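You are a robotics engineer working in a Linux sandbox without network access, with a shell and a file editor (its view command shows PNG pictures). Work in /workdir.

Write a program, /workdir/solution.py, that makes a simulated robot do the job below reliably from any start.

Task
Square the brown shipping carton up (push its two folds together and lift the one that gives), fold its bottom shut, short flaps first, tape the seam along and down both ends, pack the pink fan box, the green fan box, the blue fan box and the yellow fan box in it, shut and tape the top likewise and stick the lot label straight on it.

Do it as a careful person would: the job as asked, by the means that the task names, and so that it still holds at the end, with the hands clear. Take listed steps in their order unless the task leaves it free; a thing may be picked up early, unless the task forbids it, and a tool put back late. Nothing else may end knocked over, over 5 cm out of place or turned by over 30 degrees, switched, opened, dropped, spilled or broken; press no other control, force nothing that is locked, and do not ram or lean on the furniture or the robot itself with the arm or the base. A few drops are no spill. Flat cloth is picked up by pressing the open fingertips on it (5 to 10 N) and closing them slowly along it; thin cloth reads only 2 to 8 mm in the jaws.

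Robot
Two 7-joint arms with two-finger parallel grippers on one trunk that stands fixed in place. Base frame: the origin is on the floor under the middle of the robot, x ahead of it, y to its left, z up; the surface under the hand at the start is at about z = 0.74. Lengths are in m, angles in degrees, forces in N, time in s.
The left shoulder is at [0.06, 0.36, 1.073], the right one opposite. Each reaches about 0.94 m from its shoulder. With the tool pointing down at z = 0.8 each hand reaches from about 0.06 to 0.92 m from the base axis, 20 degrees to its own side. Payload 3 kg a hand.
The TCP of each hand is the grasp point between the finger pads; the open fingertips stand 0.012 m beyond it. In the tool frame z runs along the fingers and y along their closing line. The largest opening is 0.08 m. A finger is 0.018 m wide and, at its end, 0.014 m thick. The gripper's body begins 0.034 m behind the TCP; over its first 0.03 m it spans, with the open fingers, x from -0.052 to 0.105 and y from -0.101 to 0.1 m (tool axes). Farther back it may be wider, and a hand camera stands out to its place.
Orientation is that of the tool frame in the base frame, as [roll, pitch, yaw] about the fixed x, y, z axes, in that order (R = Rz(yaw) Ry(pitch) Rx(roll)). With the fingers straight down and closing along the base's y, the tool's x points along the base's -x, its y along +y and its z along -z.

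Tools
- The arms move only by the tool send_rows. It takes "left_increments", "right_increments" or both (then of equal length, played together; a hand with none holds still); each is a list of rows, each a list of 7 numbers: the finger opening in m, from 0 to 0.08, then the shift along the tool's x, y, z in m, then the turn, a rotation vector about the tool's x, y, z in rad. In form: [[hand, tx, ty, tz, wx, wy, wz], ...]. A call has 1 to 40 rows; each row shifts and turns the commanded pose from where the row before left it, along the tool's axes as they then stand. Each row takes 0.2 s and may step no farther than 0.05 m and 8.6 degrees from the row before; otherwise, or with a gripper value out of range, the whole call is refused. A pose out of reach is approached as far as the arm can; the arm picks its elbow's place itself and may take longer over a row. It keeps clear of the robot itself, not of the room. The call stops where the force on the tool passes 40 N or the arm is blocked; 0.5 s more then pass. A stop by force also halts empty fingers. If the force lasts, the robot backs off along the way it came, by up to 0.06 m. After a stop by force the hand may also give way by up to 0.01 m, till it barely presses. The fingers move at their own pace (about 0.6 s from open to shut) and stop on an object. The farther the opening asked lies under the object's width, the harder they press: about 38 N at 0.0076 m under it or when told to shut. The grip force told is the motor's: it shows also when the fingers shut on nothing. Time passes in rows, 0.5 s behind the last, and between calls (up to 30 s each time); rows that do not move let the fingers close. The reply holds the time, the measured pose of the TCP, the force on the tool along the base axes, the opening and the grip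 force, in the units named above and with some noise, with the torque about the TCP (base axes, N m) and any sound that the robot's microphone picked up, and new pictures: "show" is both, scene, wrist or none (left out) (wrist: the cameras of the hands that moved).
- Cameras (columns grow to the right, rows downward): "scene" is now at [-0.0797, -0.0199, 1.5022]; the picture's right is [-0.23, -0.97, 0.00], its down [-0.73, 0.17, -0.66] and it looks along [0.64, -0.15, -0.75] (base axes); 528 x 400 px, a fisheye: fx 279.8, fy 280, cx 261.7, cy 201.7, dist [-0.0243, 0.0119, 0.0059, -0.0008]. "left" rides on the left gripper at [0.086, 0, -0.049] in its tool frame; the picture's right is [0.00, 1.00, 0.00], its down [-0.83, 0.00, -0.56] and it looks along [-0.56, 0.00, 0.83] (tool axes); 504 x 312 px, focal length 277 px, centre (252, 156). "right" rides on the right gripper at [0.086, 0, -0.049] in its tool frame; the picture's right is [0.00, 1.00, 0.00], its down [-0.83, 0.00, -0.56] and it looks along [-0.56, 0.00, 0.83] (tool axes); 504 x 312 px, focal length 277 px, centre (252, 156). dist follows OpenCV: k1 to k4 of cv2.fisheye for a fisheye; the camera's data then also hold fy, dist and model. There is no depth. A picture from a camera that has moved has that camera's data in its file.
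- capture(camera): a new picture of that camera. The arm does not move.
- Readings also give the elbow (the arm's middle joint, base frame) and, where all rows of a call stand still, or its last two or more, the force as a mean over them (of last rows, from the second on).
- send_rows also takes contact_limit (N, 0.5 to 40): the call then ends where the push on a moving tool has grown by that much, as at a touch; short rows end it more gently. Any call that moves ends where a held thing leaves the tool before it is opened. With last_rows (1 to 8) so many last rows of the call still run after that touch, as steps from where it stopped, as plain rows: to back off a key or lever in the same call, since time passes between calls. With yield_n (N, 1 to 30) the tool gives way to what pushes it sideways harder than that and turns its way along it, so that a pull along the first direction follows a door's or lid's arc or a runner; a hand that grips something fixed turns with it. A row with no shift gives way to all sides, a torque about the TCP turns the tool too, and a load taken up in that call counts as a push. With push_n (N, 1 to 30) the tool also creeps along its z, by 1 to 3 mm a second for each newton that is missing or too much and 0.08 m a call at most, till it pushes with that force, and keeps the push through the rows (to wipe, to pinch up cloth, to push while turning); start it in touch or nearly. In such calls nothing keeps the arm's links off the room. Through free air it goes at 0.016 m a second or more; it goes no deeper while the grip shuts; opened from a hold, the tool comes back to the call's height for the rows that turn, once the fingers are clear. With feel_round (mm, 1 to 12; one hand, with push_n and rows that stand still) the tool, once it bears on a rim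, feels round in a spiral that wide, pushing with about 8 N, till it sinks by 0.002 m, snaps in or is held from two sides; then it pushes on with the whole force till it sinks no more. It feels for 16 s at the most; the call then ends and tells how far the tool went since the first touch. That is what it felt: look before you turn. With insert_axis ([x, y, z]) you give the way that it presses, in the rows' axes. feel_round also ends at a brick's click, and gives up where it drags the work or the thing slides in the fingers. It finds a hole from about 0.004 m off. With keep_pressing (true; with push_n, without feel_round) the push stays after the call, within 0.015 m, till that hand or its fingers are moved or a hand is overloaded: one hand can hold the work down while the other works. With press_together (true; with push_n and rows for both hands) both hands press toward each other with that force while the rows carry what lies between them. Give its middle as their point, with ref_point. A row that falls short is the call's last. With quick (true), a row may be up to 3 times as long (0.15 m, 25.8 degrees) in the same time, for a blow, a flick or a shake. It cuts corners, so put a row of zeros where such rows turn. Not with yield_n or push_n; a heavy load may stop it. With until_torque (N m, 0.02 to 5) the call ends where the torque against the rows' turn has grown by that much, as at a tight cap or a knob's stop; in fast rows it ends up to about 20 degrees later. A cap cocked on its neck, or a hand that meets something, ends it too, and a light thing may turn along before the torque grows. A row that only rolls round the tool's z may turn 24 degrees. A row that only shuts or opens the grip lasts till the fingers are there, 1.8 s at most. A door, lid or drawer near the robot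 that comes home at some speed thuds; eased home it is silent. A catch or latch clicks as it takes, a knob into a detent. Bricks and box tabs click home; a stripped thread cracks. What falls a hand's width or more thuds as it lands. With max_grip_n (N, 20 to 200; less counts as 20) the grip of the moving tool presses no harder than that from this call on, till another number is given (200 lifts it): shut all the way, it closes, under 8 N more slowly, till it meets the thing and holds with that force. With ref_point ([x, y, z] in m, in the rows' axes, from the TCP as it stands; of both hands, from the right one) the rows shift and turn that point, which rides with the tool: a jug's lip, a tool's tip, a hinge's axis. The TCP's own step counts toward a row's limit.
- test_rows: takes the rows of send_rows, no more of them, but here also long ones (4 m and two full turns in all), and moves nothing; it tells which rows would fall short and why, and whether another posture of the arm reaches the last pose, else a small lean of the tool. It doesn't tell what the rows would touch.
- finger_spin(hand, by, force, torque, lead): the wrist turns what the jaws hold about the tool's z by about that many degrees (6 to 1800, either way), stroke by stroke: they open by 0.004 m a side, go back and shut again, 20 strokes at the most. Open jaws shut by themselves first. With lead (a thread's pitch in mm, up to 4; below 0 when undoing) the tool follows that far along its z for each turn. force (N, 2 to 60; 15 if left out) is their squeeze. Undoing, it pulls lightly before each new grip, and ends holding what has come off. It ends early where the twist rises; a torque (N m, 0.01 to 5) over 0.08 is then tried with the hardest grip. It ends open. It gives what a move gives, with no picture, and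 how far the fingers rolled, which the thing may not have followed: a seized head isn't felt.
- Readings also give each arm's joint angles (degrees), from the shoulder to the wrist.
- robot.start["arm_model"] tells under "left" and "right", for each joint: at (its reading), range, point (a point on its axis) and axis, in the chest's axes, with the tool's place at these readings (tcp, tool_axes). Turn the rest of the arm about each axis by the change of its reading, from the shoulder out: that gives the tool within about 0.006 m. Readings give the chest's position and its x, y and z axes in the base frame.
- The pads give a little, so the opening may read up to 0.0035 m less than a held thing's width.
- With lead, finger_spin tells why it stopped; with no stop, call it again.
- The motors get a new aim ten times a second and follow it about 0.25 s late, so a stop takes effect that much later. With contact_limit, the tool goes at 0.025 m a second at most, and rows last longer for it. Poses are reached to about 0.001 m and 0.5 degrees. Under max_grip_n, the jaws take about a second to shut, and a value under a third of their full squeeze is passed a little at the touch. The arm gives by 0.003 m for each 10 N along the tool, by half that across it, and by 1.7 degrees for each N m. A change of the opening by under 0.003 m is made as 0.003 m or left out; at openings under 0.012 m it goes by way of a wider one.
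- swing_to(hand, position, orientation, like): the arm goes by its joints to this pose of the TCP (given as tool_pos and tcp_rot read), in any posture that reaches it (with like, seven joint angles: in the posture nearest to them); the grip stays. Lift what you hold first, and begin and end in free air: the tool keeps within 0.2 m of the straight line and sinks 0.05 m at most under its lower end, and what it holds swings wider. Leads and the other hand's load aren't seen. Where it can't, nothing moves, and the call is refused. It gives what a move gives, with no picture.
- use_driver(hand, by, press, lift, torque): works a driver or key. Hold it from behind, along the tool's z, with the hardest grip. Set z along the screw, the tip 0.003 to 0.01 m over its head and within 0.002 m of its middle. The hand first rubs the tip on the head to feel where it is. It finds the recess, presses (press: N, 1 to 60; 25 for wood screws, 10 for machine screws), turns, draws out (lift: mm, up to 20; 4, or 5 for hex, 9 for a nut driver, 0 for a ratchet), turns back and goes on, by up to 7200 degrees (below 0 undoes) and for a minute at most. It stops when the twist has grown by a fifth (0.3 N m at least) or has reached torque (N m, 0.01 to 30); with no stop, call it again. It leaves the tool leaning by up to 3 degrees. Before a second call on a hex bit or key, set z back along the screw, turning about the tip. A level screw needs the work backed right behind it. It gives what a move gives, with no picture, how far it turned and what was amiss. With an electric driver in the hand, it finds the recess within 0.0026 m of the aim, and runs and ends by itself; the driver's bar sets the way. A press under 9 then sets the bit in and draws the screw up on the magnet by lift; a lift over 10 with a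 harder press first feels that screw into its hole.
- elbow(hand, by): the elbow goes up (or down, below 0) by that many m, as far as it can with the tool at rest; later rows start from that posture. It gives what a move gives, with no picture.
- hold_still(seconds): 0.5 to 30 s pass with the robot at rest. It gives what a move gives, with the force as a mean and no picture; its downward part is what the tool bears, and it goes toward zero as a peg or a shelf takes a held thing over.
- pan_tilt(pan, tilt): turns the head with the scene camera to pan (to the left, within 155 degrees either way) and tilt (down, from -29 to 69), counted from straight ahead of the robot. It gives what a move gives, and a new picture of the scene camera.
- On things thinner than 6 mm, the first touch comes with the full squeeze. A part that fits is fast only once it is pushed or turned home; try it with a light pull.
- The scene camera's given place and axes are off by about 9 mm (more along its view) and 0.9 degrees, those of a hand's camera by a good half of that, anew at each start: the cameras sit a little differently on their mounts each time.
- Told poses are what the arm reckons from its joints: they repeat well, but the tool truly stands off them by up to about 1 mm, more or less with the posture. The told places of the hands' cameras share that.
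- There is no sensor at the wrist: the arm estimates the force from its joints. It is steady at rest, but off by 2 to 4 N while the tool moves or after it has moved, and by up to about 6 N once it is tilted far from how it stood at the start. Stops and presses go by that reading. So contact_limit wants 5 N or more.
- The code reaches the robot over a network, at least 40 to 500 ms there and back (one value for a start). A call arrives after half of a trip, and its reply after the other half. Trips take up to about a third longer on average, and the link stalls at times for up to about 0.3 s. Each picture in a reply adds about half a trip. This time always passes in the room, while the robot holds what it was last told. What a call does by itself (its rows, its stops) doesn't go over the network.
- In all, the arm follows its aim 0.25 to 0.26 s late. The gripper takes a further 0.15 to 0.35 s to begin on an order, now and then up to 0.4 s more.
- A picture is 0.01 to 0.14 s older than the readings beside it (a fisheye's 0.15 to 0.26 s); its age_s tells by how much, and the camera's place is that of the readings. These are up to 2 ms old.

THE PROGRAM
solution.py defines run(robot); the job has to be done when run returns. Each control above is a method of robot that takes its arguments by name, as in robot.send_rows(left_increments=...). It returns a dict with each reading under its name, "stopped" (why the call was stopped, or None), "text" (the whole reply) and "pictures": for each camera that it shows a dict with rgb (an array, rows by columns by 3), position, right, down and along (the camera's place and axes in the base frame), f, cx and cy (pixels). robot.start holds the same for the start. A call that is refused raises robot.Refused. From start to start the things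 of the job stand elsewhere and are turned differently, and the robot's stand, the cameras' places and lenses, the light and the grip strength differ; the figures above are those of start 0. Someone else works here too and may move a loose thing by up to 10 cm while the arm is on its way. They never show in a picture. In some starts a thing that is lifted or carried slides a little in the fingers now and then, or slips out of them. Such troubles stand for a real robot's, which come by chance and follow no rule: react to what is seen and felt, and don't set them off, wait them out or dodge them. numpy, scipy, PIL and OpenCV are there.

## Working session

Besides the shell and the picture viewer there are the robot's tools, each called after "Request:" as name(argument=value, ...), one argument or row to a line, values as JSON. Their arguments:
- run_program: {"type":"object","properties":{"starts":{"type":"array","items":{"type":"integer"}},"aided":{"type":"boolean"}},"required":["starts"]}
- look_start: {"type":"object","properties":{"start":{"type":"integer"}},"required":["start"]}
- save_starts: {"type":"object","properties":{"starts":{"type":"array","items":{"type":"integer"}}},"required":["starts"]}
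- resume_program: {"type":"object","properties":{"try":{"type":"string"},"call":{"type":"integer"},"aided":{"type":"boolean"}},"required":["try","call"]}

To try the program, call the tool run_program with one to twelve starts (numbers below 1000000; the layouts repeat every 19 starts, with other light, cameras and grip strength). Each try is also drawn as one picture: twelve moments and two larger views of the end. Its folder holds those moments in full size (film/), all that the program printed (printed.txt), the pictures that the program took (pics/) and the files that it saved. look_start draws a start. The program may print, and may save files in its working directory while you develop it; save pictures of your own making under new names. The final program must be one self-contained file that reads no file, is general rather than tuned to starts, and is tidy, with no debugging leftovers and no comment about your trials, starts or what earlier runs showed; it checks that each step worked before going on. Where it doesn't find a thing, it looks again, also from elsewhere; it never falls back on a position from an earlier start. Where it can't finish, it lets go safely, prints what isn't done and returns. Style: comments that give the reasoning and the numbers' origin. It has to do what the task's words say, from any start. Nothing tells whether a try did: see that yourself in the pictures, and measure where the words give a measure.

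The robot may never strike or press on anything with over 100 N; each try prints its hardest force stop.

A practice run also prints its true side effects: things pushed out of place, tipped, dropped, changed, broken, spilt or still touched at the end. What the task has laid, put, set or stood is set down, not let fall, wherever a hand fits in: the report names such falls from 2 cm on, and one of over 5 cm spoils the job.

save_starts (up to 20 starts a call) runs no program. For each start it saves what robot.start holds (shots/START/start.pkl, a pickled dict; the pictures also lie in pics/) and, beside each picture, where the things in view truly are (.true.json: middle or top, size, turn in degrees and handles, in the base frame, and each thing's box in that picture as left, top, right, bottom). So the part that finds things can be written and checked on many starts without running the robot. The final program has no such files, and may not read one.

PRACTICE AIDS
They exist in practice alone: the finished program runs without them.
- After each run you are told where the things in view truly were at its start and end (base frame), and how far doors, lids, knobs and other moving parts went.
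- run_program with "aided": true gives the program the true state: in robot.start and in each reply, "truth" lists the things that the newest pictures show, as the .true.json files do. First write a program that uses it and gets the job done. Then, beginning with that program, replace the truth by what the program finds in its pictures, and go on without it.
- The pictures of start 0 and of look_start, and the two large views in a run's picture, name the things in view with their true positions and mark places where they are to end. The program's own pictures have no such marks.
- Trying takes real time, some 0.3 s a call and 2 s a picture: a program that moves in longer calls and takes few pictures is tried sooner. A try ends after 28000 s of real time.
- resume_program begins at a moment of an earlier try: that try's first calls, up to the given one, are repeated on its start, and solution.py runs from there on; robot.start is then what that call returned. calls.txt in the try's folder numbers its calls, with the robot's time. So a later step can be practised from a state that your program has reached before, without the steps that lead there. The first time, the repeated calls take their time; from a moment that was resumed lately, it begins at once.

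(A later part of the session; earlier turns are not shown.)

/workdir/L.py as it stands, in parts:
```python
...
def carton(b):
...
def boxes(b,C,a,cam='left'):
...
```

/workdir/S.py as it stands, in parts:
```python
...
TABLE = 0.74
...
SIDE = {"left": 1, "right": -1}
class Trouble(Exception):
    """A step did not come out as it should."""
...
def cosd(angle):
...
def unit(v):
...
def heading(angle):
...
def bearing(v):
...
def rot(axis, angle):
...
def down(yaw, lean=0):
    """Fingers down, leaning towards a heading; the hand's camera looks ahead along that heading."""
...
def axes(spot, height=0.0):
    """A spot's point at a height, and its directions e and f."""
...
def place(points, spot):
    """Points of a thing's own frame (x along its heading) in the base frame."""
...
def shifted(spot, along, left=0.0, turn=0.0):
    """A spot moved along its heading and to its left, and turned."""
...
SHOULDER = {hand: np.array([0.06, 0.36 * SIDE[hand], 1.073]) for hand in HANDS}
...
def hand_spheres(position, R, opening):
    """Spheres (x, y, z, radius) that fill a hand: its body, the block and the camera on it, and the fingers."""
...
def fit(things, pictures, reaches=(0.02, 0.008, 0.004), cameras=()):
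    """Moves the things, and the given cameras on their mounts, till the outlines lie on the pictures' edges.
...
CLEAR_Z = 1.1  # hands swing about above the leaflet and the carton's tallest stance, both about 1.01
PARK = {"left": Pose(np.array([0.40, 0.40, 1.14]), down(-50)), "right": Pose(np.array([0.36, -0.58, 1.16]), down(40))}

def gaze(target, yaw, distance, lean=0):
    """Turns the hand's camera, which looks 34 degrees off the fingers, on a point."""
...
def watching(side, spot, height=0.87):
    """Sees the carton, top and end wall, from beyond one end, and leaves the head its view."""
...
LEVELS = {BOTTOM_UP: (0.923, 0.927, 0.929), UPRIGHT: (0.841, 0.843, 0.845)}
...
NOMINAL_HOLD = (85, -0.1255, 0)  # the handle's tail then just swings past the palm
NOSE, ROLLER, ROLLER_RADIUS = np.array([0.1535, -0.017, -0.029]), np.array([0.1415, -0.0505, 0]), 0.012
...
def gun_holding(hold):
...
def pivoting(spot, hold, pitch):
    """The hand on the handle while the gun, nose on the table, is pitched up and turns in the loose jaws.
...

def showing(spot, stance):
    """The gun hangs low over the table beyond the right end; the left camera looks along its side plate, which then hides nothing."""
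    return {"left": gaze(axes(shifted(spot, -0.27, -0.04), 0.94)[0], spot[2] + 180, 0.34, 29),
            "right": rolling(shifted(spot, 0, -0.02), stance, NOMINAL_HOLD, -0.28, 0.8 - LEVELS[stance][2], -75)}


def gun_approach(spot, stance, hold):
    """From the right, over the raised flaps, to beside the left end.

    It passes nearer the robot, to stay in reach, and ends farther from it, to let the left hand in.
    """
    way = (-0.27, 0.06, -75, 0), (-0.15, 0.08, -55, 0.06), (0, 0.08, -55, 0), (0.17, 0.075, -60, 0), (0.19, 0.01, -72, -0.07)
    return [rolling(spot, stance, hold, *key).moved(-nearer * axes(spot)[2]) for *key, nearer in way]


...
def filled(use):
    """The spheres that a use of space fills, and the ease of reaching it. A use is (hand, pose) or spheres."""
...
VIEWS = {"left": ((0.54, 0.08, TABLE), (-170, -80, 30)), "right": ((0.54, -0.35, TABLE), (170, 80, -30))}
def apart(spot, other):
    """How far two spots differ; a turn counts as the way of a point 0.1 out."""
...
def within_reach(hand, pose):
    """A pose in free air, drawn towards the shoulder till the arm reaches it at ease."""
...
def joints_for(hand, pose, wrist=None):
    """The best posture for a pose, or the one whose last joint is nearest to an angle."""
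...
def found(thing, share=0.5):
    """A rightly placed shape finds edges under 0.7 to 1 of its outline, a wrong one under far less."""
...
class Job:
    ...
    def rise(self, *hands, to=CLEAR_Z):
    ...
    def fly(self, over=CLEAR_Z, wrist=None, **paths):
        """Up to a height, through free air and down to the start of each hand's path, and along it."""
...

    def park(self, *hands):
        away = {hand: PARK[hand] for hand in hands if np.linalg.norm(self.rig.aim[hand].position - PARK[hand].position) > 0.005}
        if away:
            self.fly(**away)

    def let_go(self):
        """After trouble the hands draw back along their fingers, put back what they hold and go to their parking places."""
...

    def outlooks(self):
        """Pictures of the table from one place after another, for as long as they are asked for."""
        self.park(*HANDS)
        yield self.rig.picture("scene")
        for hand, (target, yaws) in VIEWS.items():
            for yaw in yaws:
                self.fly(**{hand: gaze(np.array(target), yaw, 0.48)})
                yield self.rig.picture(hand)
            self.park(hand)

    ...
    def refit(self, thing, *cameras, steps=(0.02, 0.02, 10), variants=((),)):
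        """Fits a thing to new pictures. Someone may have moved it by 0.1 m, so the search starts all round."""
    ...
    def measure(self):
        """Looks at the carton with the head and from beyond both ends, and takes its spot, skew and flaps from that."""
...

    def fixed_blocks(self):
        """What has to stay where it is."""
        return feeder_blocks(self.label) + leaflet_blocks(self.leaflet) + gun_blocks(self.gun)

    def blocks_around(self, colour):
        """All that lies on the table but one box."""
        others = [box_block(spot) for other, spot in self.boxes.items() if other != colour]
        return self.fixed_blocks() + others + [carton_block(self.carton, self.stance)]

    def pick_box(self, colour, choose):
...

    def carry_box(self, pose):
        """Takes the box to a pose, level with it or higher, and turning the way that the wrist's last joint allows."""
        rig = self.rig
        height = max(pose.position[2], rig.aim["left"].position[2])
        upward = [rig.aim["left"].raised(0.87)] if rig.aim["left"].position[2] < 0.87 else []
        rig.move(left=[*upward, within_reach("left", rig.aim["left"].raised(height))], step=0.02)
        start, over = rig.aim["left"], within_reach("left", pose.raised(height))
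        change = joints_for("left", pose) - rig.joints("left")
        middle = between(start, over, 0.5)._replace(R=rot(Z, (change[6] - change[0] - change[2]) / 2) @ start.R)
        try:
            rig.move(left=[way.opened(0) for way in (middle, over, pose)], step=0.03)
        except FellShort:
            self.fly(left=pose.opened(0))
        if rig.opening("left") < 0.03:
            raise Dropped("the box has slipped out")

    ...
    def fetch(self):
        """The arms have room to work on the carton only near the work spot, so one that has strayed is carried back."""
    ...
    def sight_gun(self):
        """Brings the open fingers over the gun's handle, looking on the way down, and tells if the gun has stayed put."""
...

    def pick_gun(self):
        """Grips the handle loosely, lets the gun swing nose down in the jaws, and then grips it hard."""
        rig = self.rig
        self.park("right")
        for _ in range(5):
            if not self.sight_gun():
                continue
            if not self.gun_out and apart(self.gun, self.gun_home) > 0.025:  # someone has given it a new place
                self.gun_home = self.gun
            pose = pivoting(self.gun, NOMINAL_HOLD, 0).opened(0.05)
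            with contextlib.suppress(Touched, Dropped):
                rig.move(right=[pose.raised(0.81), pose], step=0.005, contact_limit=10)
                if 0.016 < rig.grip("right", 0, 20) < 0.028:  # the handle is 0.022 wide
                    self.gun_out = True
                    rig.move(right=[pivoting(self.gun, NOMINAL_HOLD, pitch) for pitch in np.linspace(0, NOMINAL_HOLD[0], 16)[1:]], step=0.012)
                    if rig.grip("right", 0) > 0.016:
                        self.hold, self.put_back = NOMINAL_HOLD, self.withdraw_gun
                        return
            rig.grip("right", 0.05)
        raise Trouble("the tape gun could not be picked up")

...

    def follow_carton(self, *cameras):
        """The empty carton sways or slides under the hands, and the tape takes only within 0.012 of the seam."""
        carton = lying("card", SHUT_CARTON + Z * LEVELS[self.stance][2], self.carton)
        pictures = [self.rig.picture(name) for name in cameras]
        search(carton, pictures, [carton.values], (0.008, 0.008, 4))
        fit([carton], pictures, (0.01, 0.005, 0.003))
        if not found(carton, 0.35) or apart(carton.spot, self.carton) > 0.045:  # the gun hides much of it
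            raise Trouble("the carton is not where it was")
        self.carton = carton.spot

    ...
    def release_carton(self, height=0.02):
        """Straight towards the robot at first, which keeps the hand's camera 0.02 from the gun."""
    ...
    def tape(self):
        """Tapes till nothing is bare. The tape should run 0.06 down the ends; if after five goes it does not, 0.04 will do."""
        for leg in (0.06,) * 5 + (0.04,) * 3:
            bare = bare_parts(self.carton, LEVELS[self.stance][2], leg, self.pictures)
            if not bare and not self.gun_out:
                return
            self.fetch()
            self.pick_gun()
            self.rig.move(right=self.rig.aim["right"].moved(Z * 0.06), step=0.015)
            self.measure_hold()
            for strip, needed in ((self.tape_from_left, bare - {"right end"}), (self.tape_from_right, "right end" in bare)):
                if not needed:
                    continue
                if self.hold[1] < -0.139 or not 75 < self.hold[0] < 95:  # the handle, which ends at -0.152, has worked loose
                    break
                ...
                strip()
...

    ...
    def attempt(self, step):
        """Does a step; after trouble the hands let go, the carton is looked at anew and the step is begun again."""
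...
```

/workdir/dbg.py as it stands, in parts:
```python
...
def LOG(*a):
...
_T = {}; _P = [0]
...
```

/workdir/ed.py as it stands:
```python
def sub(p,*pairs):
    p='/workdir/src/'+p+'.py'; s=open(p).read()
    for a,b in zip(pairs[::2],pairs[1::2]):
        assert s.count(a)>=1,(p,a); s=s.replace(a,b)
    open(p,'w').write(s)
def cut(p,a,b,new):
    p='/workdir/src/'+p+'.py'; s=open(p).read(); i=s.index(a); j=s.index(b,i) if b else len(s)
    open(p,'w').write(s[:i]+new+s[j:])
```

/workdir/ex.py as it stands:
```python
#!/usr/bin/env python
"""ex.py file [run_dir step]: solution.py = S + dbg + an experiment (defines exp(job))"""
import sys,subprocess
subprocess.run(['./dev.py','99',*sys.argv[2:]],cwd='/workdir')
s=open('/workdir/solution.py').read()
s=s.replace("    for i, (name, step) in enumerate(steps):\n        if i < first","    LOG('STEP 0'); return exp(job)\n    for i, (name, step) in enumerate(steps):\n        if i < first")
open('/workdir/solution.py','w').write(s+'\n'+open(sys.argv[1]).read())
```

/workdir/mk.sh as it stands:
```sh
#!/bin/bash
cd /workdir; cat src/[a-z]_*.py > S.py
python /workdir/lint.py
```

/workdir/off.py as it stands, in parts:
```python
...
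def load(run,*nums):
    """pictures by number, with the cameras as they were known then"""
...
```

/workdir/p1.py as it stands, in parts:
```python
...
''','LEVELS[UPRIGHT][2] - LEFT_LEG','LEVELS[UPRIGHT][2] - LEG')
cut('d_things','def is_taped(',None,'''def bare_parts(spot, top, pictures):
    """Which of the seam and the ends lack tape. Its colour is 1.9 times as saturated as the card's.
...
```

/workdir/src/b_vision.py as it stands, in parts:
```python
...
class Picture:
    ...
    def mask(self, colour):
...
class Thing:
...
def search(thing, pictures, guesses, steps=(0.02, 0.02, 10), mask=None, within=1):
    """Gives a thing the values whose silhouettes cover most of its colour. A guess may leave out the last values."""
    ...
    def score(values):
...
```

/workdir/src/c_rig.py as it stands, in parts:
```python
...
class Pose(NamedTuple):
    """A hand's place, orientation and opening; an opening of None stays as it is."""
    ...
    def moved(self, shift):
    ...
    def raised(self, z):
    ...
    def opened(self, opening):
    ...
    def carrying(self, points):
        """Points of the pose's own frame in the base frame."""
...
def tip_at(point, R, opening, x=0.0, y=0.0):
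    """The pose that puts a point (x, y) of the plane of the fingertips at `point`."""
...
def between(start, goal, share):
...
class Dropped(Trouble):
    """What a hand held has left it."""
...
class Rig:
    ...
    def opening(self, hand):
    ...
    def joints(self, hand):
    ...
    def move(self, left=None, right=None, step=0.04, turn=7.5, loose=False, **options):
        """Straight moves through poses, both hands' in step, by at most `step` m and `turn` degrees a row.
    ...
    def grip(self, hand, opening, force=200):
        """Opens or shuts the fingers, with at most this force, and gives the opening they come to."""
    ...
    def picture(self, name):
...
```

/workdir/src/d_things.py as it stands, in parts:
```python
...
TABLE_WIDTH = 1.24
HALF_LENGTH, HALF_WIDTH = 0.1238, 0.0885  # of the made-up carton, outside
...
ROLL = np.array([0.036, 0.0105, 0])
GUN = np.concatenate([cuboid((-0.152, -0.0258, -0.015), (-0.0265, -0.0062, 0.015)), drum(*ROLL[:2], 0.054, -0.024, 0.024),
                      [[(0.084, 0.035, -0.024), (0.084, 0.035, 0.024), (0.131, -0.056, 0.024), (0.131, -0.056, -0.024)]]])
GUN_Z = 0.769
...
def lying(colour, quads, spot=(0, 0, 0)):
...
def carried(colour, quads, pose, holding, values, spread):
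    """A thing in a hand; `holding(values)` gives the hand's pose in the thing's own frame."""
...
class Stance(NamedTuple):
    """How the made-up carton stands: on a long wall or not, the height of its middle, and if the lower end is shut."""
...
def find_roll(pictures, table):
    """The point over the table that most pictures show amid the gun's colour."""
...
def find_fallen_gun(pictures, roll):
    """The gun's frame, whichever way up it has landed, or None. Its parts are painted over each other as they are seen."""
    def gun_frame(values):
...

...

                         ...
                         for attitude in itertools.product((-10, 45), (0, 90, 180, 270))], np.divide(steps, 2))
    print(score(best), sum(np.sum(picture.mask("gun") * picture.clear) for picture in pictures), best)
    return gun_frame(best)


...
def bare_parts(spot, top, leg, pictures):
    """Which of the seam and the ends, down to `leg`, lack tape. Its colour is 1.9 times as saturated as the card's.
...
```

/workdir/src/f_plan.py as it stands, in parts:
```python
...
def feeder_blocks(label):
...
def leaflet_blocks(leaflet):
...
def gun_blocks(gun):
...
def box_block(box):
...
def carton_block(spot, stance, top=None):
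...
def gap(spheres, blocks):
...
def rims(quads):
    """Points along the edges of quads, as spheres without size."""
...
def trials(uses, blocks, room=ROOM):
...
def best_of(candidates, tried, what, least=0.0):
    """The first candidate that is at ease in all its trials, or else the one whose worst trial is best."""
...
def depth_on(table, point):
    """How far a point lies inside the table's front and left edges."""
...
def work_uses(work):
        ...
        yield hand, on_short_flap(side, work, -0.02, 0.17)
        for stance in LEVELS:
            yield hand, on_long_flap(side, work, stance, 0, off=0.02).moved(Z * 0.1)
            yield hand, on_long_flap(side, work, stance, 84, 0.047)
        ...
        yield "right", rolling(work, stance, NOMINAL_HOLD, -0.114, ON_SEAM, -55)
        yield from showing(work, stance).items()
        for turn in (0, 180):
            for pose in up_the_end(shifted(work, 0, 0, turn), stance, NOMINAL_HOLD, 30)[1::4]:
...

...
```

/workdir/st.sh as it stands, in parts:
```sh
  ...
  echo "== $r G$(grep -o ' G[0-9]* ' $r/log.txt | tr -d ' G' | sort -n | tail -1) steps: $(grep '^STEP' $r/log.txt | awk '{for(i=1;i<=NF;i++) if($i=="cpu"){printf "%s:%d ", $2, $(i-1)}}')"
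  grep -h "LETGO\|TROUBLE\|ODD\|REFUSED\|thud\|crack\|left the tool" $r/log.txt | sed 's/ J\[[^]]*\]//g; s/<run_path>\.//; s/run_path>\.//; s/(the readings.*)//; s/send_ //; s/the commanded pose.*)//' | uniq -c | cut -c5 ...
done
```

```bash
cd /workdir && cat > e1.py <<'E'
from ed import *
sub('d_things','''    print(score(best), sum(np.sum(picture.mask("gun") * picture.clear) for picture in pictures), best)
    return''','''    # Rightly placed, it scores 0.5 to 0.7 for each pixel of its colour, of which a hand's camera sees about 5000.
    if score(best) < 0.3 * max(5000, sum(np.sum(picture.mask("gun") * picture.clear) for picture in pictures)):
        raise Trouble("the tape gun was not found")
    return''','whichever way up it has landed, or None.','whichever way up it has landed.')
cut('e_poses','def showing(','def gun_approach','''def righting(gun, pitch):
    """The hand's way from a fallen gun's handle, gripped at a pitch, till the gun stands on its nose, leaning to the shoulder."""
    def nose_height(R):
        return -NOSE[2] * abs(R[2, 2]) + ROLLER_RADIUS * math.hypot(*R[2, :2])

    start, way = Pose(gun.carrying(ROLLER), gun.R), []
    leaning_back = rot(heading(bearing(SHOULDER["right"] - start.position) + 90), 15)
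    upright = start._replace(R=leaning_back @ rot(Z, bearing(gun.R[:, 1]) - 90) @ rot(Y, 90))
    for share in np.linspace(0, 1, 16):
        R, hand = between(start, upright, share).R, gun_holding((pitch + (NOMINAL_HOLD[0] - pitch) * share, *NOMINAL_HOLD[1:]))
        position = start.position + Z * (nose_height(R) - nose_height(gun.R)) + R @ (hand.position - ROLLER)
        way.append(Pose(np.maximum(position, (0, -1, TABLE + 0.022)), R @ hand.R, 0.0))
    return way


def showing(work):
    """The gun hangs low over the open table beyond the right end; the left camera looks along its plate, which then hides nothing."""
    nose = np.array([work[0] + 0.16, work[1] - 0.29, 35])
    return {"left": gaze(axes(shifted(nose, -0.055), 0.92)[0], nose[2] - 90, 0.38, 29),
            "right": pivoting(shifted(nose, *-NOSE[:2]), NOMINAL_HOLD, NOMINAL_HOLD[0]).moved(Z * 0.05)}


''')
sub('e_poses','way = (-0.27, 0.06, -75, 0), (-0.15','way = (-0.27, 0.06, -75, -0.07), (-0.15')
sub('f_plan','''        yield from showing(work, stance).items()
''','','''    for stance in LEVELS:
        for pose in (holding''','''    yield from showing(work).items()
    for stance in LEVELS:
        for pose in (holding''')
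open('src/f_plan.py','a').write('''

def plan_righting(gun, blocks):
    """The most upright of the grips on a fallen gun's handle from which the hand can stand it on its nose."""
    def tried(way):
        first = way[0].opened(0.05)
        yield -first.R[2, 2] / cosd(45)
        yield from trials([("right", pose) for pose in (first, first.moved(-0.08 * first.R[:, 2]), *way[3::3])], blocks, 0.008)

    table = (0, 0, 0), (-2, -2, 0), (2, 2, TABLE - 0.002)
    blocks, ways = [*blocks, table], [righting(gun, pitch) for pitch in range(0, 171, 10)]
    return best_of(sorted(ways, key=lambda way: way[0].R[2, 2]), tried, "the fingers at the tape gun", least=0.8)


def plan_drawing(gun, table, blocks):
    """For a fallen gun that cannot be gripped: a fingertip's pose on the roll, and a shift that draws it into the open.

    One that stands on edge is drawn sideways, which lays it over.
    """
    roll, axis = gun.carrying(ROLL), gun.R[:, 2]
    body, handle = rims(gun.carrying(GUN)), np.append(gun.carrying(gun_holding(NOMINAL_HOLD).position), 0)[None]
    leeway = min(0.004, gap(body, blocks) - 0.004)

    def tried(shift):
        yield (abs(unit(shift) @ axis) - 0.6) / 0.3 if abs(axis[2]) < 0.4 else 1
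        for share in (0.25, 0.5, 0.75):
            yield (gap(body + np.append(shift * share, 0), blocks) - leeway) / 0.004 + 1
        yield min(gap(body + np.append(shift, 0), blocks) / 0.03, gap(handle + np.append(shift, 0), blocks) / 0.13)
        yield depth_on(table, roll + shift) / 0.16

    def tried_finger(pose):
        spheres = hand_spheres(gun.R.T @ (pose.position - gun.position) + Z * GUN_Z, gun.R.T @ pose.R, 0)[:-6]  # all but the fingers
        yield gap(spheres, gun_blocks((0, 0, 0))) / 0.008
        yield from trials([("right", pose), ("right", pose.moved(Z * 0.1)), ("right", pose.moved(shift))], blocks, 0.008)

    shift = best_of([heading(a) * way for way in (0.08, 0.12, 0.16, 0.2) for a in range(0, 360, 15)], tried, "drawing the tape gun out")
    top = roll + Z / max(abs(axis[2]) / 0.026, math.hypot(*axis[:2]) / 0.054)
    poses = [tip_at(top, down(yaw, lean), 0.0) for lean in (0, 15, 30) for yaw in range(0, 360, 20)]
    return best_of(poses, tried_finger, "a finger on the tape gun"), shift
''')
sub('g_job','''    def outlooks(self):''','''    def outlooks(self, views=VIEWS):''','in VIEWS.items():','in views.items():',
 'self.fly(**{hand: gaze(np.array(target), yaw, 0.48)})','self.fly(**{hand: within_reach(hand, gaze(np.array(target), yaw, 0.48))})')
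cut('g_job','    def carry_box(','        if rig.opening("left") < 0.03:','''    def carry_box(self, pose):
        rig = self.rig
        if rig.aim["left"].position[2] < 0.87:
            rig.move(left=rig.aim["left"].raised(0.87), step=0.02)
        self.carry("left", pose)
''')
sub('g_job','''    def park(self, *hands):''','''    def carry(self, hand, pose, over=CLEAR_Z):
        """Takes what a hand holds to a pose, level with it or higher, and turning the way that the wrist's last joint allows."""
        rig = self.rig
        height = max(pose.position[2], rig.aim[hand].position[2])
        start, above = (within_reach(hand, end.raised(height)).opened(0) for end in (rig.aim[hand], pose))
        rig.move(**{hand: start}, step=0.02)
        change = joints_for(hand, pose) - rig.joints(hand)
        middle = between(start, above, 0.5)._replace(R=rot(Z, SIDE[hand] * (change[6] - change[0] - change[2]) / 2) @ start.R)
        try:
            rig.move(**{hand: [middle, above, pose.opened(0)]}, step=0.03)
        except FellShort:
            self.fly(**{hand: pose.opened(0)}, over=over)

    def park(self, *hands):''')
sub('g_job','''    def fixed_blocks(self):
        """What has to stay where it is."""
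        return feeder_blocks(self.label) + leaflet_blocks(self.leaflet) + gun_blocks(self.gun)

    def blocks_around(self, colour):
        """All that lies on the table but one box."""
        others = [box_block(spot) for other, spot in self.boxes.items() if other != colour]
        return self.fixed_blocks() + others + [carton_block(self.carton, self.stance)]
''','''    def fixed_blocks(self):
        """What has to stay where it is."""
        return feeder_blocks(self.label) + leaflet_blocks(self.leaflet) + ([] if self.gun_out else gun_blocks(self.gun))

    def blocks_around(self, colour=None):
        """All that lies on the table but one box."""
        others = [box_block(spot) for other, spot in self.boxes.items() if other != colour]
        return self.fixed_blocks() + others + [carton_block(self.carton, self.stance)]
''')
cut('g_job','    def pick_gun(','    def follow_carton','''    def take_gun(self, way):
        """Grips the handle loosely, lets the gun swing nose down in the jaws along a way, grips it hard and tells if it has it."""
        rig, first = self.rig, way[0].opened(0.05)
        with contextlib.suppress(Touched, Dropped):
            rig.move(right=[first.moved(-0.04 * first.R[:, 2]), first], step=0.005, contact_limit=10)
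            if 0.016 < rig.grip("right", 0, 20) < 0.028:  # the handle is 0.022 wide
                self.gun_out, self.hold, self.put_back = True, NOMINAL_HOLD, self.withdraw_gun
                rig.move(right=way[1:], step=0.012)
                if rig.grip("right", 0) > 0.016:
                    rig.move(right=rig.aim["right"].moved(Z * 0.05), step=0.015)
                    return True
        self.put_back = None
        rig.grip("right", 0.05)
        return False

    def pick_gun(self):
        """Takes the gun from its place. It fails once the gun has slipped out."""
        self.park("right")
        for _ in range(5):
            if not self.sight_gun():
                continue
            if not self.gun_out and apart(self.gun, self.gun_home) > 0.04:  # someone has given it a new place
                self.gun_home = self.gun
            if self.take_gun([pivoting(self.gun, NOMINAL_HOLD, pitch) for pitch in np.linspace(0, NOMINAL_HOLD[0], 16)]):
                return
            if self.gun_out:
                raise Dropped("the tape gun has slipped out")
        raise Trouble("the tape gun could not be picked up")

    def recover_gun(self):
        """Gets a gun that has slipped out back to about its place, and the right way up."""
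        rig = self.rig
        for _ in range(8):
            roll = find_roll(list(self.outlooks()), self.table)
            pictures = list(self.outlooks({"right": (roll, (-70, 10, 90))}))
            gun = find_fallen_gun(pictures, find_roll(pictures, self.table))
            self.gun = np.append(gun.position[:2], bearing(gun.R[:, 0]))
            if gun.R[2, 2] > cosd(15) and apart(self.gun, self.gun_home) < 0.08:
                return
            try:
                way = plan_righting(gun, self.blocks_around())
            except NoRoom:
                pose, shift = plan_drawing(gun, self.table, self.blocks_around())
                self.fly(right=[pose.moved(Z * 0.1), pose.moved(Z * 0.02)])
                with contextlib.suppress(Touched):
                    rig.move(right=pose.moved(Z * -0.01), step=0.005, contact_limit=8)
                rig.move(right=rig.aim["right"].moved(shift), step=0.004, push_n=10, loose=True)
                rig.aim["right"] = rig.pose("right").opened(0)
                continue
            first = way[0].opened(0.05)
            self.fly(right=first.moved(-0.08 * first.R[:, 2]))
            if self.take_gun(way):
                beside = (gun.carrying(ROLLER) - axes(self.carton)[0]) @ heading(self.carton[2]) < -HALF_LENGTH - 0.06
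                self.return_gun() if beside else self.withdraw_gun()
            if not self.gun_out:
                return
        raise Trouble("the tape gun could not be brought back")

    def measure_hold(self):
        """The gun may have slid in the jaws, so the left camera sees how it sits."""
        rig, (left, right) = self.rig, showing(self.work).values()
        self.carry("right", right, over=GUN_CLEAR_Z)
        self.fly(left=[watching(1, self.carton), within_reach("left", left)])
        gun, pictures = carried("gun", GUN, rig.pose("right"), gun_holding, self.hold, (6, 0.006, 0.004)), [rig.picture("left")]
        rig.move(left=watching(1, self.carton))
        search(gun, pictures, [(self.hold[0] + turn, *self.hold[1:]) for turn in range(-20, 21, 5)], (3, 0.006, 0))
        fit([gun], pictures, (0.008, 0.005, 0.003))
        if not found(gun, 0.3):  # the tape and the roller are left out of its shape, and hide part of it from here
            raise Trouble("the tape gun does not sit in the hand as it should")
        self.hold = gun.values

    def return_gun(self):
        """Stands the gun on its nose at its place, lets it swing down flat in the loose jaws and sees how it lies."""
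        rig, hold = self.rig, self.hold
        upright = pivoting(self.gun_home, hold, hold[0])
        self.carry("right", upright.moved(Z * 0.035), over=GUN_CLEAR_Z)
        with contextlib.suppress(Touched):  # a gun that has drooped meets the table sooner
            rig.move(right=upright.moved(Z * 0.002), step=0.004, contact_limit=10)
        rig.grip("right", 0, 20)
        rig.move(right=[pivoting(self.gun_home, hold, pitch) for pitch in np.linspace(hold[0], 0, 16)[1:]], step=0.012, loose=True)
        rig.grip("right", 0.05)
        self.put_back = None
        self.rise("right", to=0.92)
        gun = lying("gun", GUN + Z * GUN_Z, self.gun_home)
        self.gun_out = not (self.refit(gun, "right", "scene") and apart(gun.spot, self.gun_home) < 0.03)
        self.gun = gun.spot
        self.rise("right")

    def withdraw_gun(self):
        """From anywhere: the gun goes home high up once the left hand is out of the way."""
        if self.rig.opening("right") > 0.016:
            self.rig.grip("right", 0)
            self.rise("right", to=GUN_CLEAR_Z)
            if self.rig.aim["left"].position[2] < 1.05:
                with contextlib.suppress(Trouble):
                    self.release_carton(0.08)  # flaps without tape spring up by 0.06
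            self.return_gun()

''')
sub('e_poses','''PARK = {''','''GUN_CLEAR_Z = 1.3  # the gun hangs 0.27 under its hand
PARK = {''')
sub('g_job','''            bare = bare_parts(''','''            if self.gun_out:
                self.recover_gun()
                self.measure()
            bare = bare_parts(''','''            self.rig.move(right=self.rig.aim["right"].moved(Z * 0.06), step=0.015)
''','')
E
python e1.py; ./mk.sh; cat > k75.py <<'E'
from off import *
import time
for run,nums,step in (('109_start50',(73,77,78,79),5),('109_start55',(164,168,169,170),14),('106_start24',(82,86,87,88),5)):
    ps=load(run,*nums); st=pickle.load(open(f'runs/{run}/state{step}.pkl','rb'))[1][1]; tb=st['table']
    P=find_fallen_gun(ps,find_roll(ps,tb)); blocks=feeder_blocks(st['label'])+leaflet_blocks(st['leaflet'])+[carton_block(st['carton'],Stance(*st['stance']))]
    t=time.time()
    try: w=plan_righting(P,blocks); print('grip',w[0].position,w[0].R[:,2],w[-1].position,w[-1].R[:,2])
    except NoRoom as e: print(e)
    try: p,sh=plan_drawing(P,tb,blocks); print('draw',p.position,p.R[:,2],p.R[:,0],sh)
    except NoRoom as e: print(e)
    print(time.time()-t)
E
python k75.py
```

```text
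Traceback (most recent call last):
  File "/workdir/k75.py", line 7, in <module>
    try: w=plan_righting(P,blocks); print('grip',w[0].position,w[0].R[:,2],w[-1].position,w[-1].R[:,2])
           ~~~~~~~~~~~~~^^^^^^^^^^
  File "/workdir/S.py", line 1392, in plan_righting
    blocks, ways = [*blocks, table], [righting(gun, pitch) for pitch in range(0, 171, 10)]
                                      ~~~~~~~~^^^^^^^^^^^^
  File "/workdir/S.py", line 1035, in righting
    R, hand = between(start, upright, share).R, gun_holding((pitch + (NOMINAL_HOLD[0] - pitch) * share, *NOMINAL_HOLD[1:]))
              ~~~~~~~^^^^^^^^^^^^^^^^^^^^^^^
  File "/workdir/S.py", line 457, in between
    opening, *row = increment(start, goal)
                    ~~~~~~~~~^^^^^^^^^^^^^
  File "/workdir/S.py", line 453, in increment
    return [float(value) for value in (opening, *((goal.position - start.position) @ start.R), *spin)]
            ~~~~~^^^^^^^
TypeError: float() argument must be a string or a real number, not 'NoneType'
```

```bash
cd /workdir && python - <<'E'
from ed import *
sub('e_poses','Pose(gun.carrying(ROLLER), gun.R), []','Pose(gun.carrying(ROLLER), gun.R, 0.0), []')
E
./mk.sh; python k75.py
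```

```text
there is no room for the fingers at the tape gun
draw [ 0.4055 -0.4162  0.8632] [ 0.  0. -1.] [-0.5   -0.866  0.   ] [ 0.1    -0.1732  0.    ]
0.3827781677246094
there is no room for the fingers at the tape gun
draw [ 0.5626 -0.4591  0.8594] [ 0. -0. -1.] [-0.1736  0.9848  0.    ] [-0.04   -0.0693  0.    ]
0.1443772315979004
there is no room for the fingers at the tape gun
draw [ 0.6438 -0.4072  0.8037] [ 0.383   0.3214 -0.866 ] [-0.6634 -0.5567 -0.5   ] [-0.   -0.12  0.  ]
0.20020461082458496
```

```bash
cd /workdir && cat >> dbg.py <<'E'
_ffg = find_fallen_gun
def find_fallen_gun(pictures, roll):
    T = _T.get('red tape gun', {})
    try: g = _ffg(pictures, roll)
    except Trouble: LOG('FALLEN not found', roll, T.get('centre')); raise
    LOG('FALLEN', [p.tag for p in pictures][:1], g.position.round(3), 'handle', g.carrying(np.array([-0.0915, -0.0172, 0])).round(3), 'z', g.R[:, 2].round(2), '| true', T.get('centre'), T.get('handles'), T.get('yaw'), T.get('tilt'))
    return g
_pd = plan_drawing
def plan_drawing(*a):
    p, s = _pd(*a); LOG('DRAW', p.position.round(3), p.R[:, 2].round(2), s.round(2)); return p, s
_pr = plan_righting
def plan_righting(*a):
    w = _pr(*a); LOG('RIGHT', w[0].position.round(3), w[0].R[:, 2].round(2), w[0].R[:, 0].round(2)); return w
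E
cat > x72.py <<'E'
def exp(job):
    rig = job.rig
    job.measure()
    for share in DROPS:
        LOG('DROP', share)
        try:
            job.fetch()
            job.pick_gun()
            goal = showing(job.work)['right']
            if share >= 1: job.measure_hold()
            else: rig.move(right=between(rig.aim['right'], goal, share), step=0.03)
            if share > 1: rig.move(right=between(rig.aim['right'], gun_approach(job.carton, job.stance, job.hold)[0], share - 1), step=0.03)
            rig.grip('right', 0.06)
            job.put_back = None
        except Trouble as t: LOG('T', t)
        try: raise Trouble('dropped on purpose')
        except Trouble: job.let_go()
        def rec():
            job.measure(); job.recover_gun(); job.measure()
        try: job.attempt(rec)
        except Trouble as t: LOG('TROUBLE', t); return
        LOG('BACK', job.gun_out, job.gun, job.gun_home)
DROPS = (1, 0.5, 1.4)
E
./ex.py x72.py 106_start25 5
```

```text
call ['163', '347.8', 's', 'send_rows'] 347.8
```

Request:
resume_program(
  try="106_start25",
  call=163,
  aided=true,
)

```text
start 25: the program ran to its end; ended at 1007 s after 426 calls; force stops 5, the hardest at 55 N; side effects: none; picture: runs/110_start25/film.png
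truly, at the start (base frame, m): pink fan box middle [0.647, 0.043, 0.759], turned 21.0 degrees; brown shipping carton inside top [0.636, -0.197, 0.828], turned -61.0 degrees; green fan box middle [0.615, 0.167, 0.759], turned 146.0 degrees; blue fan box middle [0.621, 0.346, 0.759], turned 123.0 degrees; yellow fan box middle [0.858, 0.215, 0.759], turned -4.0 degrees; lot label middle [0.799, 0.08, 0.815], turned -115.0 degrees; brown shipping carton left bottom flap middle [0.579, -0.188, 0.749], turned to 0.0 degrees (shut 90.0, open 0.0); brown shipping carton left wall middle [0.657, -0.144, 0.749], turned to 2.0 degrees (shut 90.0, open 0.0); brown shipping carton front bottom flap middle [0.593, -0.221, 0.742], turned to 0.0 degrees (shut 90.0, open 0.0); brown shipping carton left top flap middle [0.736, -0.1, 0.749], turned to 0.0 degrees (shut 90.0, open 0.0); brown shipping carton front top flap middle [0.756, -0.129, 0.742], turned to 0.0 degrees (shut 90.0, open 0.0); brown shipping carton back bottom flap middle [0.676, -0.369, 0.752], turned to 0.0 degrees (shut 90.0, open 0.0); brown shipping carton back wall middle [0.758, -0.323, 0.752], turned to 178.0 degrees (shut 90.0, open 0.0); brown shipping carton back top flap middle [0.839, -0.277, 0.752], turned to 0.0 degrees (shut 90.0, open 0.0); label feeder middle [0.823, 0.069, 0.777], turned -115.0 degrees
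truly, at the end (base frame, m): brown shipping carton middle [0.5, -0.159, 0.876], turned -100.0 degrees; pink fan box middle [0.813, 0.321, 0.759], turned 0.0 degrees; green fan box middle [0.615, 0.167, 0.759], turned 146.0 degrees; blue fan box middle [0.621, 0.346, 0.759], turned 123.0 degrees; yellow fan box middle [0.858, 0.215, 0.759], turned -4.0 degrees; lot label middle [0.799, 0.08, 0.815], turned -115.0 degrees; brown shipping carton right wall middle [0.563, -0.297, 0.876], turned to 88.1 degrees (shut 90.0, open 0.0)
truly, parts that move: brown shipping carton left bottom flap turns from 90 (shut) to 0 (open) degrees: 0 at the start, 0 to 94.5 on the way, 94.5 at the end; brown shipping carton left wall turns from 90 (shut) to 0 (open) degrees: 2 at the start, 2 to 88.1 on the way, 88.1 at the end; brown shipping carton front bottom flap turns from 90 (shut) to 0 (open) degrees: 0 at the start, 0 to 46.5 on the way, 46.5 at the end; brown shipping carton left top flap turns from 90 (shut) to 0 (open) degrees: 0 at the start, 0 to 0 on the way, 0 at the end; brown shipping carton front top flap turns from 90 (shut) to 0 (open) degrees: 0 at the start, 0 to 0.3 on the way, 0.3 at the end; brown shipping carton back bottom flap turns from 90 (shut) to 0 (open) degrees: 0 at the start, 0 to 46.4 on the way, 46.4 at the end; brown shipping carton back wall turns from 90 (shut) to 0 (open) degrees: 178 at the start, 91.9 to 178 on the way, 91.9 at the end; brown shipping carton back top flap turns from 90 (shut) to 0 (open) degrees: 0 at the start, 0 to 1.8 on the way, 1.8 at the end
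Trying again because a move ended early (stopped in row 5 (right hand): the force on the tool passed its limit at 40 N (the readings are from after the stop); the commanded pose is now the measured one).
Trying again because a move ended early (stopped in row 11 (right hand): the force on the tool passed its limit at 40 N (the readings are from after the stop); the commanded pose is now the measured one).
Trying again because a move ended early (stopped in row 7 (right hand): the force on the tool passed its limit at 40 N (the readings are from after the stop); the commanded pose is now the measured one).
```

```bash
cd /workdir && grep -n "DROP\|FALLEN\|DRAW\|RIGHT\|BACK\|LETGO\|STOP\|TROUBLE\|REFUSED\|ODD\|FIT gun\|thud\|^T " runs/110_start25/log.txt | sed 's/; the commanded.*//; s/(the readings.*//' | cut -c1-230
```

```text
6:DROP 1
12:FIT gun ['p003_r', 'p004_s'] [ 0.7387 -0.5612 19.8103] m0.91 n229 | true [0.738, -0.561, 0.769] 20.0 0 
14:FIT gun ['p005_r', 'p006_s'] [ 0.739  -0.5614 19.8161] m0.87 n122 | true [0.738, -0.561, 0.769] 20.0 0 
25:FIT gun ['p007_l'] [82.7804 -0.1295  0.0012] m0.79 n169 | true [0.714, -0.467, 0.942] 34.0 69 TRUEHOLD 83.0 -0.1293 0.0009
27:LETGO <run_path>.Trouble: dropped on purpose []
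70:FALLEN ['p018_scene'] [ 0.611 -0.397  0.796] handle [ 0.53  -0.354  0.779] z [0.46 0.89 0.04] | true [0.61, -0.395, 0.789] [[0.529, -0.349, 0.772]] -30.0 90
71:DRAW [ 0.644 -0.414  0.865] [ 0. -0. -1.] [-0.02 -0.08  0.  ]
74:  482.7 send_ rec>recover_gun:2012 R [ 0.645 -0.415  0.859] F[-1 -1 -1] o0.000 J[-17  25  12 119  -8  36  40]   STOP stopped in row 6 (right hand): the force on the tool changed by as much as was asked
109:FALLEN ['p029_scene'] [ 0.566 -0.469  0.77 ] handle [ 0.498 -0.405  0.772] z [ 0.01 -0.02  1.  ] | true [0.567, -0.468, 0.769] [[0.5, -0.402, 0.769]] -55.0 0
110:DRAW [ 0.596 -0.492  0.807] [ 0.  0. -1.] [ 0.04 -0.07  0.  ]
113:  562.9 send_ rec>recover_gun:2012 R [ 0.596 -0.492  0.81 ] F[-1  1  1] o0.000 J[-56  35  40 124 -40  35  13]   STOP stopped in row 5 (right hand): the force on the tool passed its limit at 40 N 
114:LETGO run_path>.Trouble: a move ended early (stopped in row 5 (right hand): the force on the tool passed its limit at 40 N 
160:FALLEN ['p046_scene'] [ 0.566 -0.469  0.769] handle [ 0.498 -0.405  0.771] z [-0.02 -0.04  1.  ] | true [0.567, -0.468, 0.769] [[0.5, -0.402, 0.769]] -55.0 0
161:DRAW [ 0.596 -0.492  0.807] [ 0.  0. -1.] [ 0.04 -0.07  0.  ]
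164:  653.9 send_ rec>recover_gun:2012 R [ 0.594 -0.492  0.81 ] F[-3 -2  9] o0.000 J[-56  35  40 124 -40  35  13]   STOP stopped in row 5 (right hand): the force on the tool changed by as much as was asked
165:  656.5 send_ rec>recover_gun:2013 R [ 0.612 -0.521  0.81 ] F[ 0 -1  0] o0.000 J[-56  37  39 119 -39  37  10]   STOP stopped in row 11 (right hand): the force on the tool passed its limit at 40 N 
166:LETGO un_path>.Trouble: a move ended early (stopped in row 11 (right hand): the force on the tool passed its limit at 40 N 
212:FALLEN ['p063_scene'] [ 0.579 -0.49   0.77 ] handle [ 0.513 -0.425  0.772] z [ 0.01 -0.02  1.  ] | true [0.581, -0.491, 0.769] [[0.515, -0.423, 0.769]] -56.0 0
213:DRAW [ 0.608 -0.514  0.807] [ 0.  0. -1.] [ 0.02 -0.08  0.  ]
216:  746.8 send_ rec>recover_gun:2012 R [ 0.609 -0.514  0.81 ] F[-1  0  1] o0.000 J[-28  29  12 122 -12  30  -8]   STOP stopped in row 5 (right hand): the force on the tool changed by as much as was asked
251:FALLEN ['p074_scene'] [ 0.6   -0.567  0.769] handle [ 0.536 -0.5    0.769] z [0. 0. 1.] | true [0.602, -0.567, 0.769] [[0.537, -0.497, 0.769]] -58.0 0
252:DRAW [ 0.629 -0.591  0.807] [ 0.  0. -1.] [0.08 0.   0.  ]
255:  827.1 send_ rec>recover_gun:2012 R [ 0.628 -0.592  0.81 ] F[-1  0  0] o0.000 J[-27  34   5 112  -5  34 -19]   STOP stopped in row 6 (right hand): the force on the tool changed by as much as was asked
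290:FALLEN ['p085_scene'] [ 0.61  -0.571  0.769] handle [ 0.553 -0.497  0.77 ] z [0.04 0.02 1.  ] | true [0.612, -0.57, 0.769] [[0.553, -0.496, 0.769]] -62.0 0
291:DRAW [ 0.636 -0.598  0.807] [ 0.  0. -1.] [0.08 0.   0.  ]
294:  906.1 send_ rec>recover_gun:2012 R [ 0.636 -0.598  0.81 ] F[-1  1  1] o0.000 J[-29  35   7 110  -7  35 -18]   STOP stopped in row 6 (right hand): the force on the tool changed by as much as was asked
295:  907.9 send_ rec>recover_gun:2013 R [ 0.654 -0.598  0.81 ] F[-2 -1  4] o0.001 J[-28  38   6 106  -7  38 -18]   STOP stopped in row 7 (right hand): the force on the tool passed its limit at 40 N 
296:LETGO run_path>.Trouble: a move ended early (stopped in row 7 (right hand): the force on the tool passed its limit at 40 N 
297:  908.5 send_ attempt>let_go:1532 R [ 0.654 -0.598  0.81 ] F[-1  0  0] o0.000 J[-28  37   6 106  -7  38 -18]   STOP stopped in row 1 (right hand): the force on the tool passed its limit at 40 N 
342:FALLEN ['p102_scene'] [ 0.611 -0.57   0.77 ] handle [ 0.554 -0.496  0.772] z [ 0.01 -0.02  1.  ] | true [0.612, -0.57, 0.769] [[0.555, -0.494, 0.769]] -64.0 0
343:DRAW [ 0.636 -0.597  0.807] [ 0.  0. -1.] [0.08 0.   0.  ]
346:  995.9 send_ rec>recover_gun:2012 R [ 0.637 -0.598  0.81 ] F[0 2 0] o0.000 J[-29  35   6 110  -7  35 -18]   STOP stopped in row 6 (right hand): the force on the tool changed by as much as was asked
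347:  999.8 send_ rec>recover_gun:2013 R [ 0.698 -0.596  0.802] F[-1  0  1] o0.010 J[-26  44   6  95  -7  41 -16]   STOP stopped in row 17 (right hand): the force on the tool passed its limit at 55 N 
348:LETGO un_path>.Trouble: a move ended early (stopped in row 17 (right hand): the force on the tool passed its limit at 55 N 
353:TROUBLE a move ended early (stopped in row 17 (right hand): the force on the tool passed its limit at 55 N 
```

```bash
cd /workdir && cat > k76.py <<'E'
from off import *
st=pickle.load(open(f'runs/106_start25/state5.pkl','rb'))[1][1]; tb=st['table']
blocks=feeder_blocks(st['label'])+leaflet_blocks(st['leaflet'])+[carton_block(st['carton'],Stance(*st['stance'])),((0, 0, 0), (-2, -2, 0), (2, 2, TABLE - 0.002))]
g=Pose(np.array([0.611,-0.57,0.769]),rot(Z,-64))
for p in (0,10,20):
    w=righting(g,p); f=w[0].opened(0.05)
    print(p,f.position,f.R[:,2],[ (round(filled(('right',q))[1]*8), round(gap(filled(('right',q))[0],blocks),3)) for q in (f,f.moved(-0.08*f.R[:,2]),*w[3::3])],w[-1].position,w[-1].R[:,2])
    S=filled(('right',f))[0]; print(S[np.argmin([gap(s[None],blocks) for s in S])])
E
python k76.py
```

```text
0 [ 0.5407 -0.4647  0.769 ] [ 0.  0. -1.] [(37, np.float64(-0.068)), (35, np.float64(-0.068)), (34, np.float64(-0.068)), (35, np.float64(-0.068)), (40, np.float64(-0.068)), (48, np.float64(-0.068)), (58, np.float64(-0.068))] [ 0.5989 -0.6674  1.0205] [ 0.1818 -0.0609 -0.9814]
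[ 0.06  -0.36   0.753  0.083]
10 [ 0.5407 -0.4647  0.769 ] [ 0.0761 -0.1561 -0.9848] [(32, np.float64(-0.068)), (30, np.float64(-0.068)), (31, np.float64(-0.068)), (32, np.float64(-0.068)), (38, np.float64(-0.068)), (46, np.float64(-0.068)), (58, np.float64(-0.068))] [ 0.5989 -0.6674  1.0205] [ 0.1818 -0.0609 -0.9814]
[ 0.06  -0.36   0.753  0.083]
20 [ 0.5407 -0.4647  0.769 ] [ 0.1499 -0.3074 -0.9397] [(32, np.float64(-0.068)), (27, np.float64(-0.068)), (30, np.float64(-0.068)), (31, np.float64(-0.068)), (36, np.float64(-0.068)), (45, np.float64(-0.068)), (58, np.float64(-0.068))] [ 0.5989 -0.6674  1.0205] [ 0.1818 -0.0609 -0.9814]
[ 0.06  -0.36   0.753  0.083]
```

```bash
cd /workdir && python - <<'E'
from ed import *
sub('f_plan','def plan_righting(gun, blocks):','def plan_righting(gun, table, blocks):','''    table = (0, 0, 0), (-2, -2, 0), (2, 2, TABLE - 0.002)
    blocks, ways = [*blocks, table], [righting(gun, pitch) for pitch in range(0, 171, 10)]
''','''    blocks = [*blocks, (table, (0, -TABLE_WIDTH, 0.7), (1, 0, TABLE - 0.002))]
    ways = [righting(gun, pitch) for pitch in range(0, 171, 10)]
''','''    poses = [tip_at(top, down(yaw, lean), 0.0) for''','''    opening = 0.035 if abs(axis[2]) > 0.9 else 0.0  # astride the hub's boss
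    poses = [tip_at(top, down(yaw, lean), opening) for''','''gun.R.T @ pose.R, 0)[:-6]''','''gun.R.T @ pose.R, 0.0)[:-6]''','a fingertip\'s pose on the roll','the fingertips\' pose on the roll')
sub('g_job','plan_righting(gun, self.blocks','plan_righting(gun, self.table, self.blocks')
cut('g_job','''                pose, shift = plan_drawing''','''                continue
            first = way''','''                self.draw_gun(gun)
''')
sub('g_job','''    def recover_gun(self):''','''    def draw_gun(self, gun):
        """The fingertips feel for the roll, are sent 0.004 into it, which makes about 13 N, and draw it along."""
        rig, (pose, shift) = self.rig, plan_drawing(gun, self.table, self.blocks_around())
        self.fly(right=[pose.moved(Z * 0.1), pose.moved(Z * 0.015)])
        with contextlib.suppress(Touched):
            rig.move(right=pose.moved(Z * -0.012), step=0.002, contact_limit=6)
        pressed = rig.aim["right"].moved(Z * -0.004)
        rig.move(right=[pressed, pressed.moved(shift), pressed.moved(shift + Z * 0.02)], step=0.003, loose=True)

    def recover_gun(self):''')
E
sed -i 's/plan_righting(P,blocks)/plan_righting(P,tb,blocks)/' k75.py; ./mk.sh; python k75.py; ./ex.py x72.py 106_start25 5
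```

```text
there is no room for the fingers at the tape gun
draw [ 0.4055 -0.4162  0.8632] [ 0.  0. -1.] [-0.5   -0.866  0.   ] [ 0.1    -0.1732  0.    ]
0.36231541633605957
there is no room for the fingers at the tape gun
draw [ 0.5626 -0.4591  0.8594] [ 0. -0. -1.] [-0.1736  0.9848  0.    ] [-0.04   -0.0693  0.    ]
0.13419508934020996
there is no room for the fingers at the tape gun
draw [ 0.6438 -0.4072  0.8037] [ 0.383   0.3214 -0.866 ] [-0.6634 -0.5567 -0.5   ] [-0.   -0.12  0.  ]
0.18522024154663086
call ['163', '347.8', 's', 'send_rows'] 347.8
```

Request:
resume_program(
  try="106_start25",
  call=163,
  aided=true,
)

```text
start 25: the program ran to its end; ended at 3976 s after 1999 calls; force stops 0; side effects: none; picture: runs/111_start25/film.png
truly, at the start (base frame, m): pink fan box middle [0.647, 0.043, 0.759], turned 21.0 degrees; brown shipping carton inside top [0.636, -0.197, 0.828], turned -61.0 degrees; green fan box middle [0.615, 0.167, 0.759], turned 146.0 degrees; blue fan box middle [0.621, 0.346, 0.759], turned 123.0 degrees; yellow fan box middle [0.858, 0.215, 0.759], turned -4.0 degrees; lot label middle [0.799, 0.08, 0.815], turned -115.0 degrees; brown shipping carton left bottom flap middle [0.579, -0.188, 0.749], turned to 0.0 degrees (shut 90.0, open 0.0); brown shipping carton left wall middle [0.657, -0.144, 0.749], turned to 2.0 degrees (shut 90.0, open 0.0); brown shipping carton front bottom flap middle [0.593, -0.221, 0.742], turned to 0.0 degrees (shut 90.0, open 0.0); brown shipping carton left top flap middle [0.736, -0.1, 0.749], turned to 0.0 degrees (shut 90.0, open 0.0); brown shipping carton front top flap middle [0.756, -0.129, 0.742], turned to 0.0 degrees (shut 90.0, open 0.0); brown shipping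 carton back bottom flap middle [0.676, -0.369, 0.752], turned to 0.0 degrees (shut 90.0, open 0.0); brown shipping carton back wall middle [0.758, -0.323, 0.752], turned to 178.0 degrees (shut 90.0, open 0.0); brown shipping carton back top flap middle [0.839, -0.277, 0.752], turned to 0.0 degrees (shut 90.0, open 0.0); label feeder middle [0.823, 0.069, 0.777], turned -115.0 degrees
truly, at the end (base frame, m): brown shipping carton middle [0.501, -0.149, 0.876], turned -101.0 degrees; pink fan box middle [0.813, 0.321, 0.759], turned 0.0 degrees; green fan box middle [0.615, 0.167, 0.759], turned 146.0 degrees; blue fan box middle [0.621, 0.346, 0.759], turned 123.0 degrees; yellow fan box middle [0.858, 0.215, 0.759], turned -4.0 degrees; lot label middle [0.799, 0.08, 0.815], turned -115.0 degrees
truly, parts that move: brown shipping carton left bottom flap turns from 90 (shut) to 0 (open) degrees: 0 at the start, 0 to 94.5 on the way, 94.3 at the end; brown shipping carton left wall turns from 90 (shut) to 0 (open) degrees: 2 at the start, 2 to 88.3 on the way, 88.2 at the end; brown shipping carton front bottom flap turns from 90 (shut) to 0 (open) degrees: 0 at the start, 0 to 46.5 on the way, 46.4 at the end; brown shipping carton left top flap turns from 90 (shut) to 0 (open) degrees: 0 at the start, 0 to 0 on the way, 0 at the end; brown shipping carton front top flap turns from 90 (shut) to 0 (open) degrees: 0 at the start, 0 to 0.4 on the way, 0.4 at the end; brown shipping carton back bottom flap turns from 90 (shut) to 0 (open) degrees: 0 at the start, 0 to 46.4 on the way, 46.2 at the end; brown shipping carton back wall turns from 90 (shut) to 0 (open) degrees: 178 at the start, 91.7 to 178 on the way, 91.8 at the end; brown shipping carton back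 top flap turns from 90 (shut) to 0 (open) degrees: 0 at the start, 0 to 1.8 on the way, 1.2 at the end
Trying again because the tape gun could not be brought back.
Trying again because the tape gun could not be brought back.
Trying again because the tape gun could not be brought back.
```

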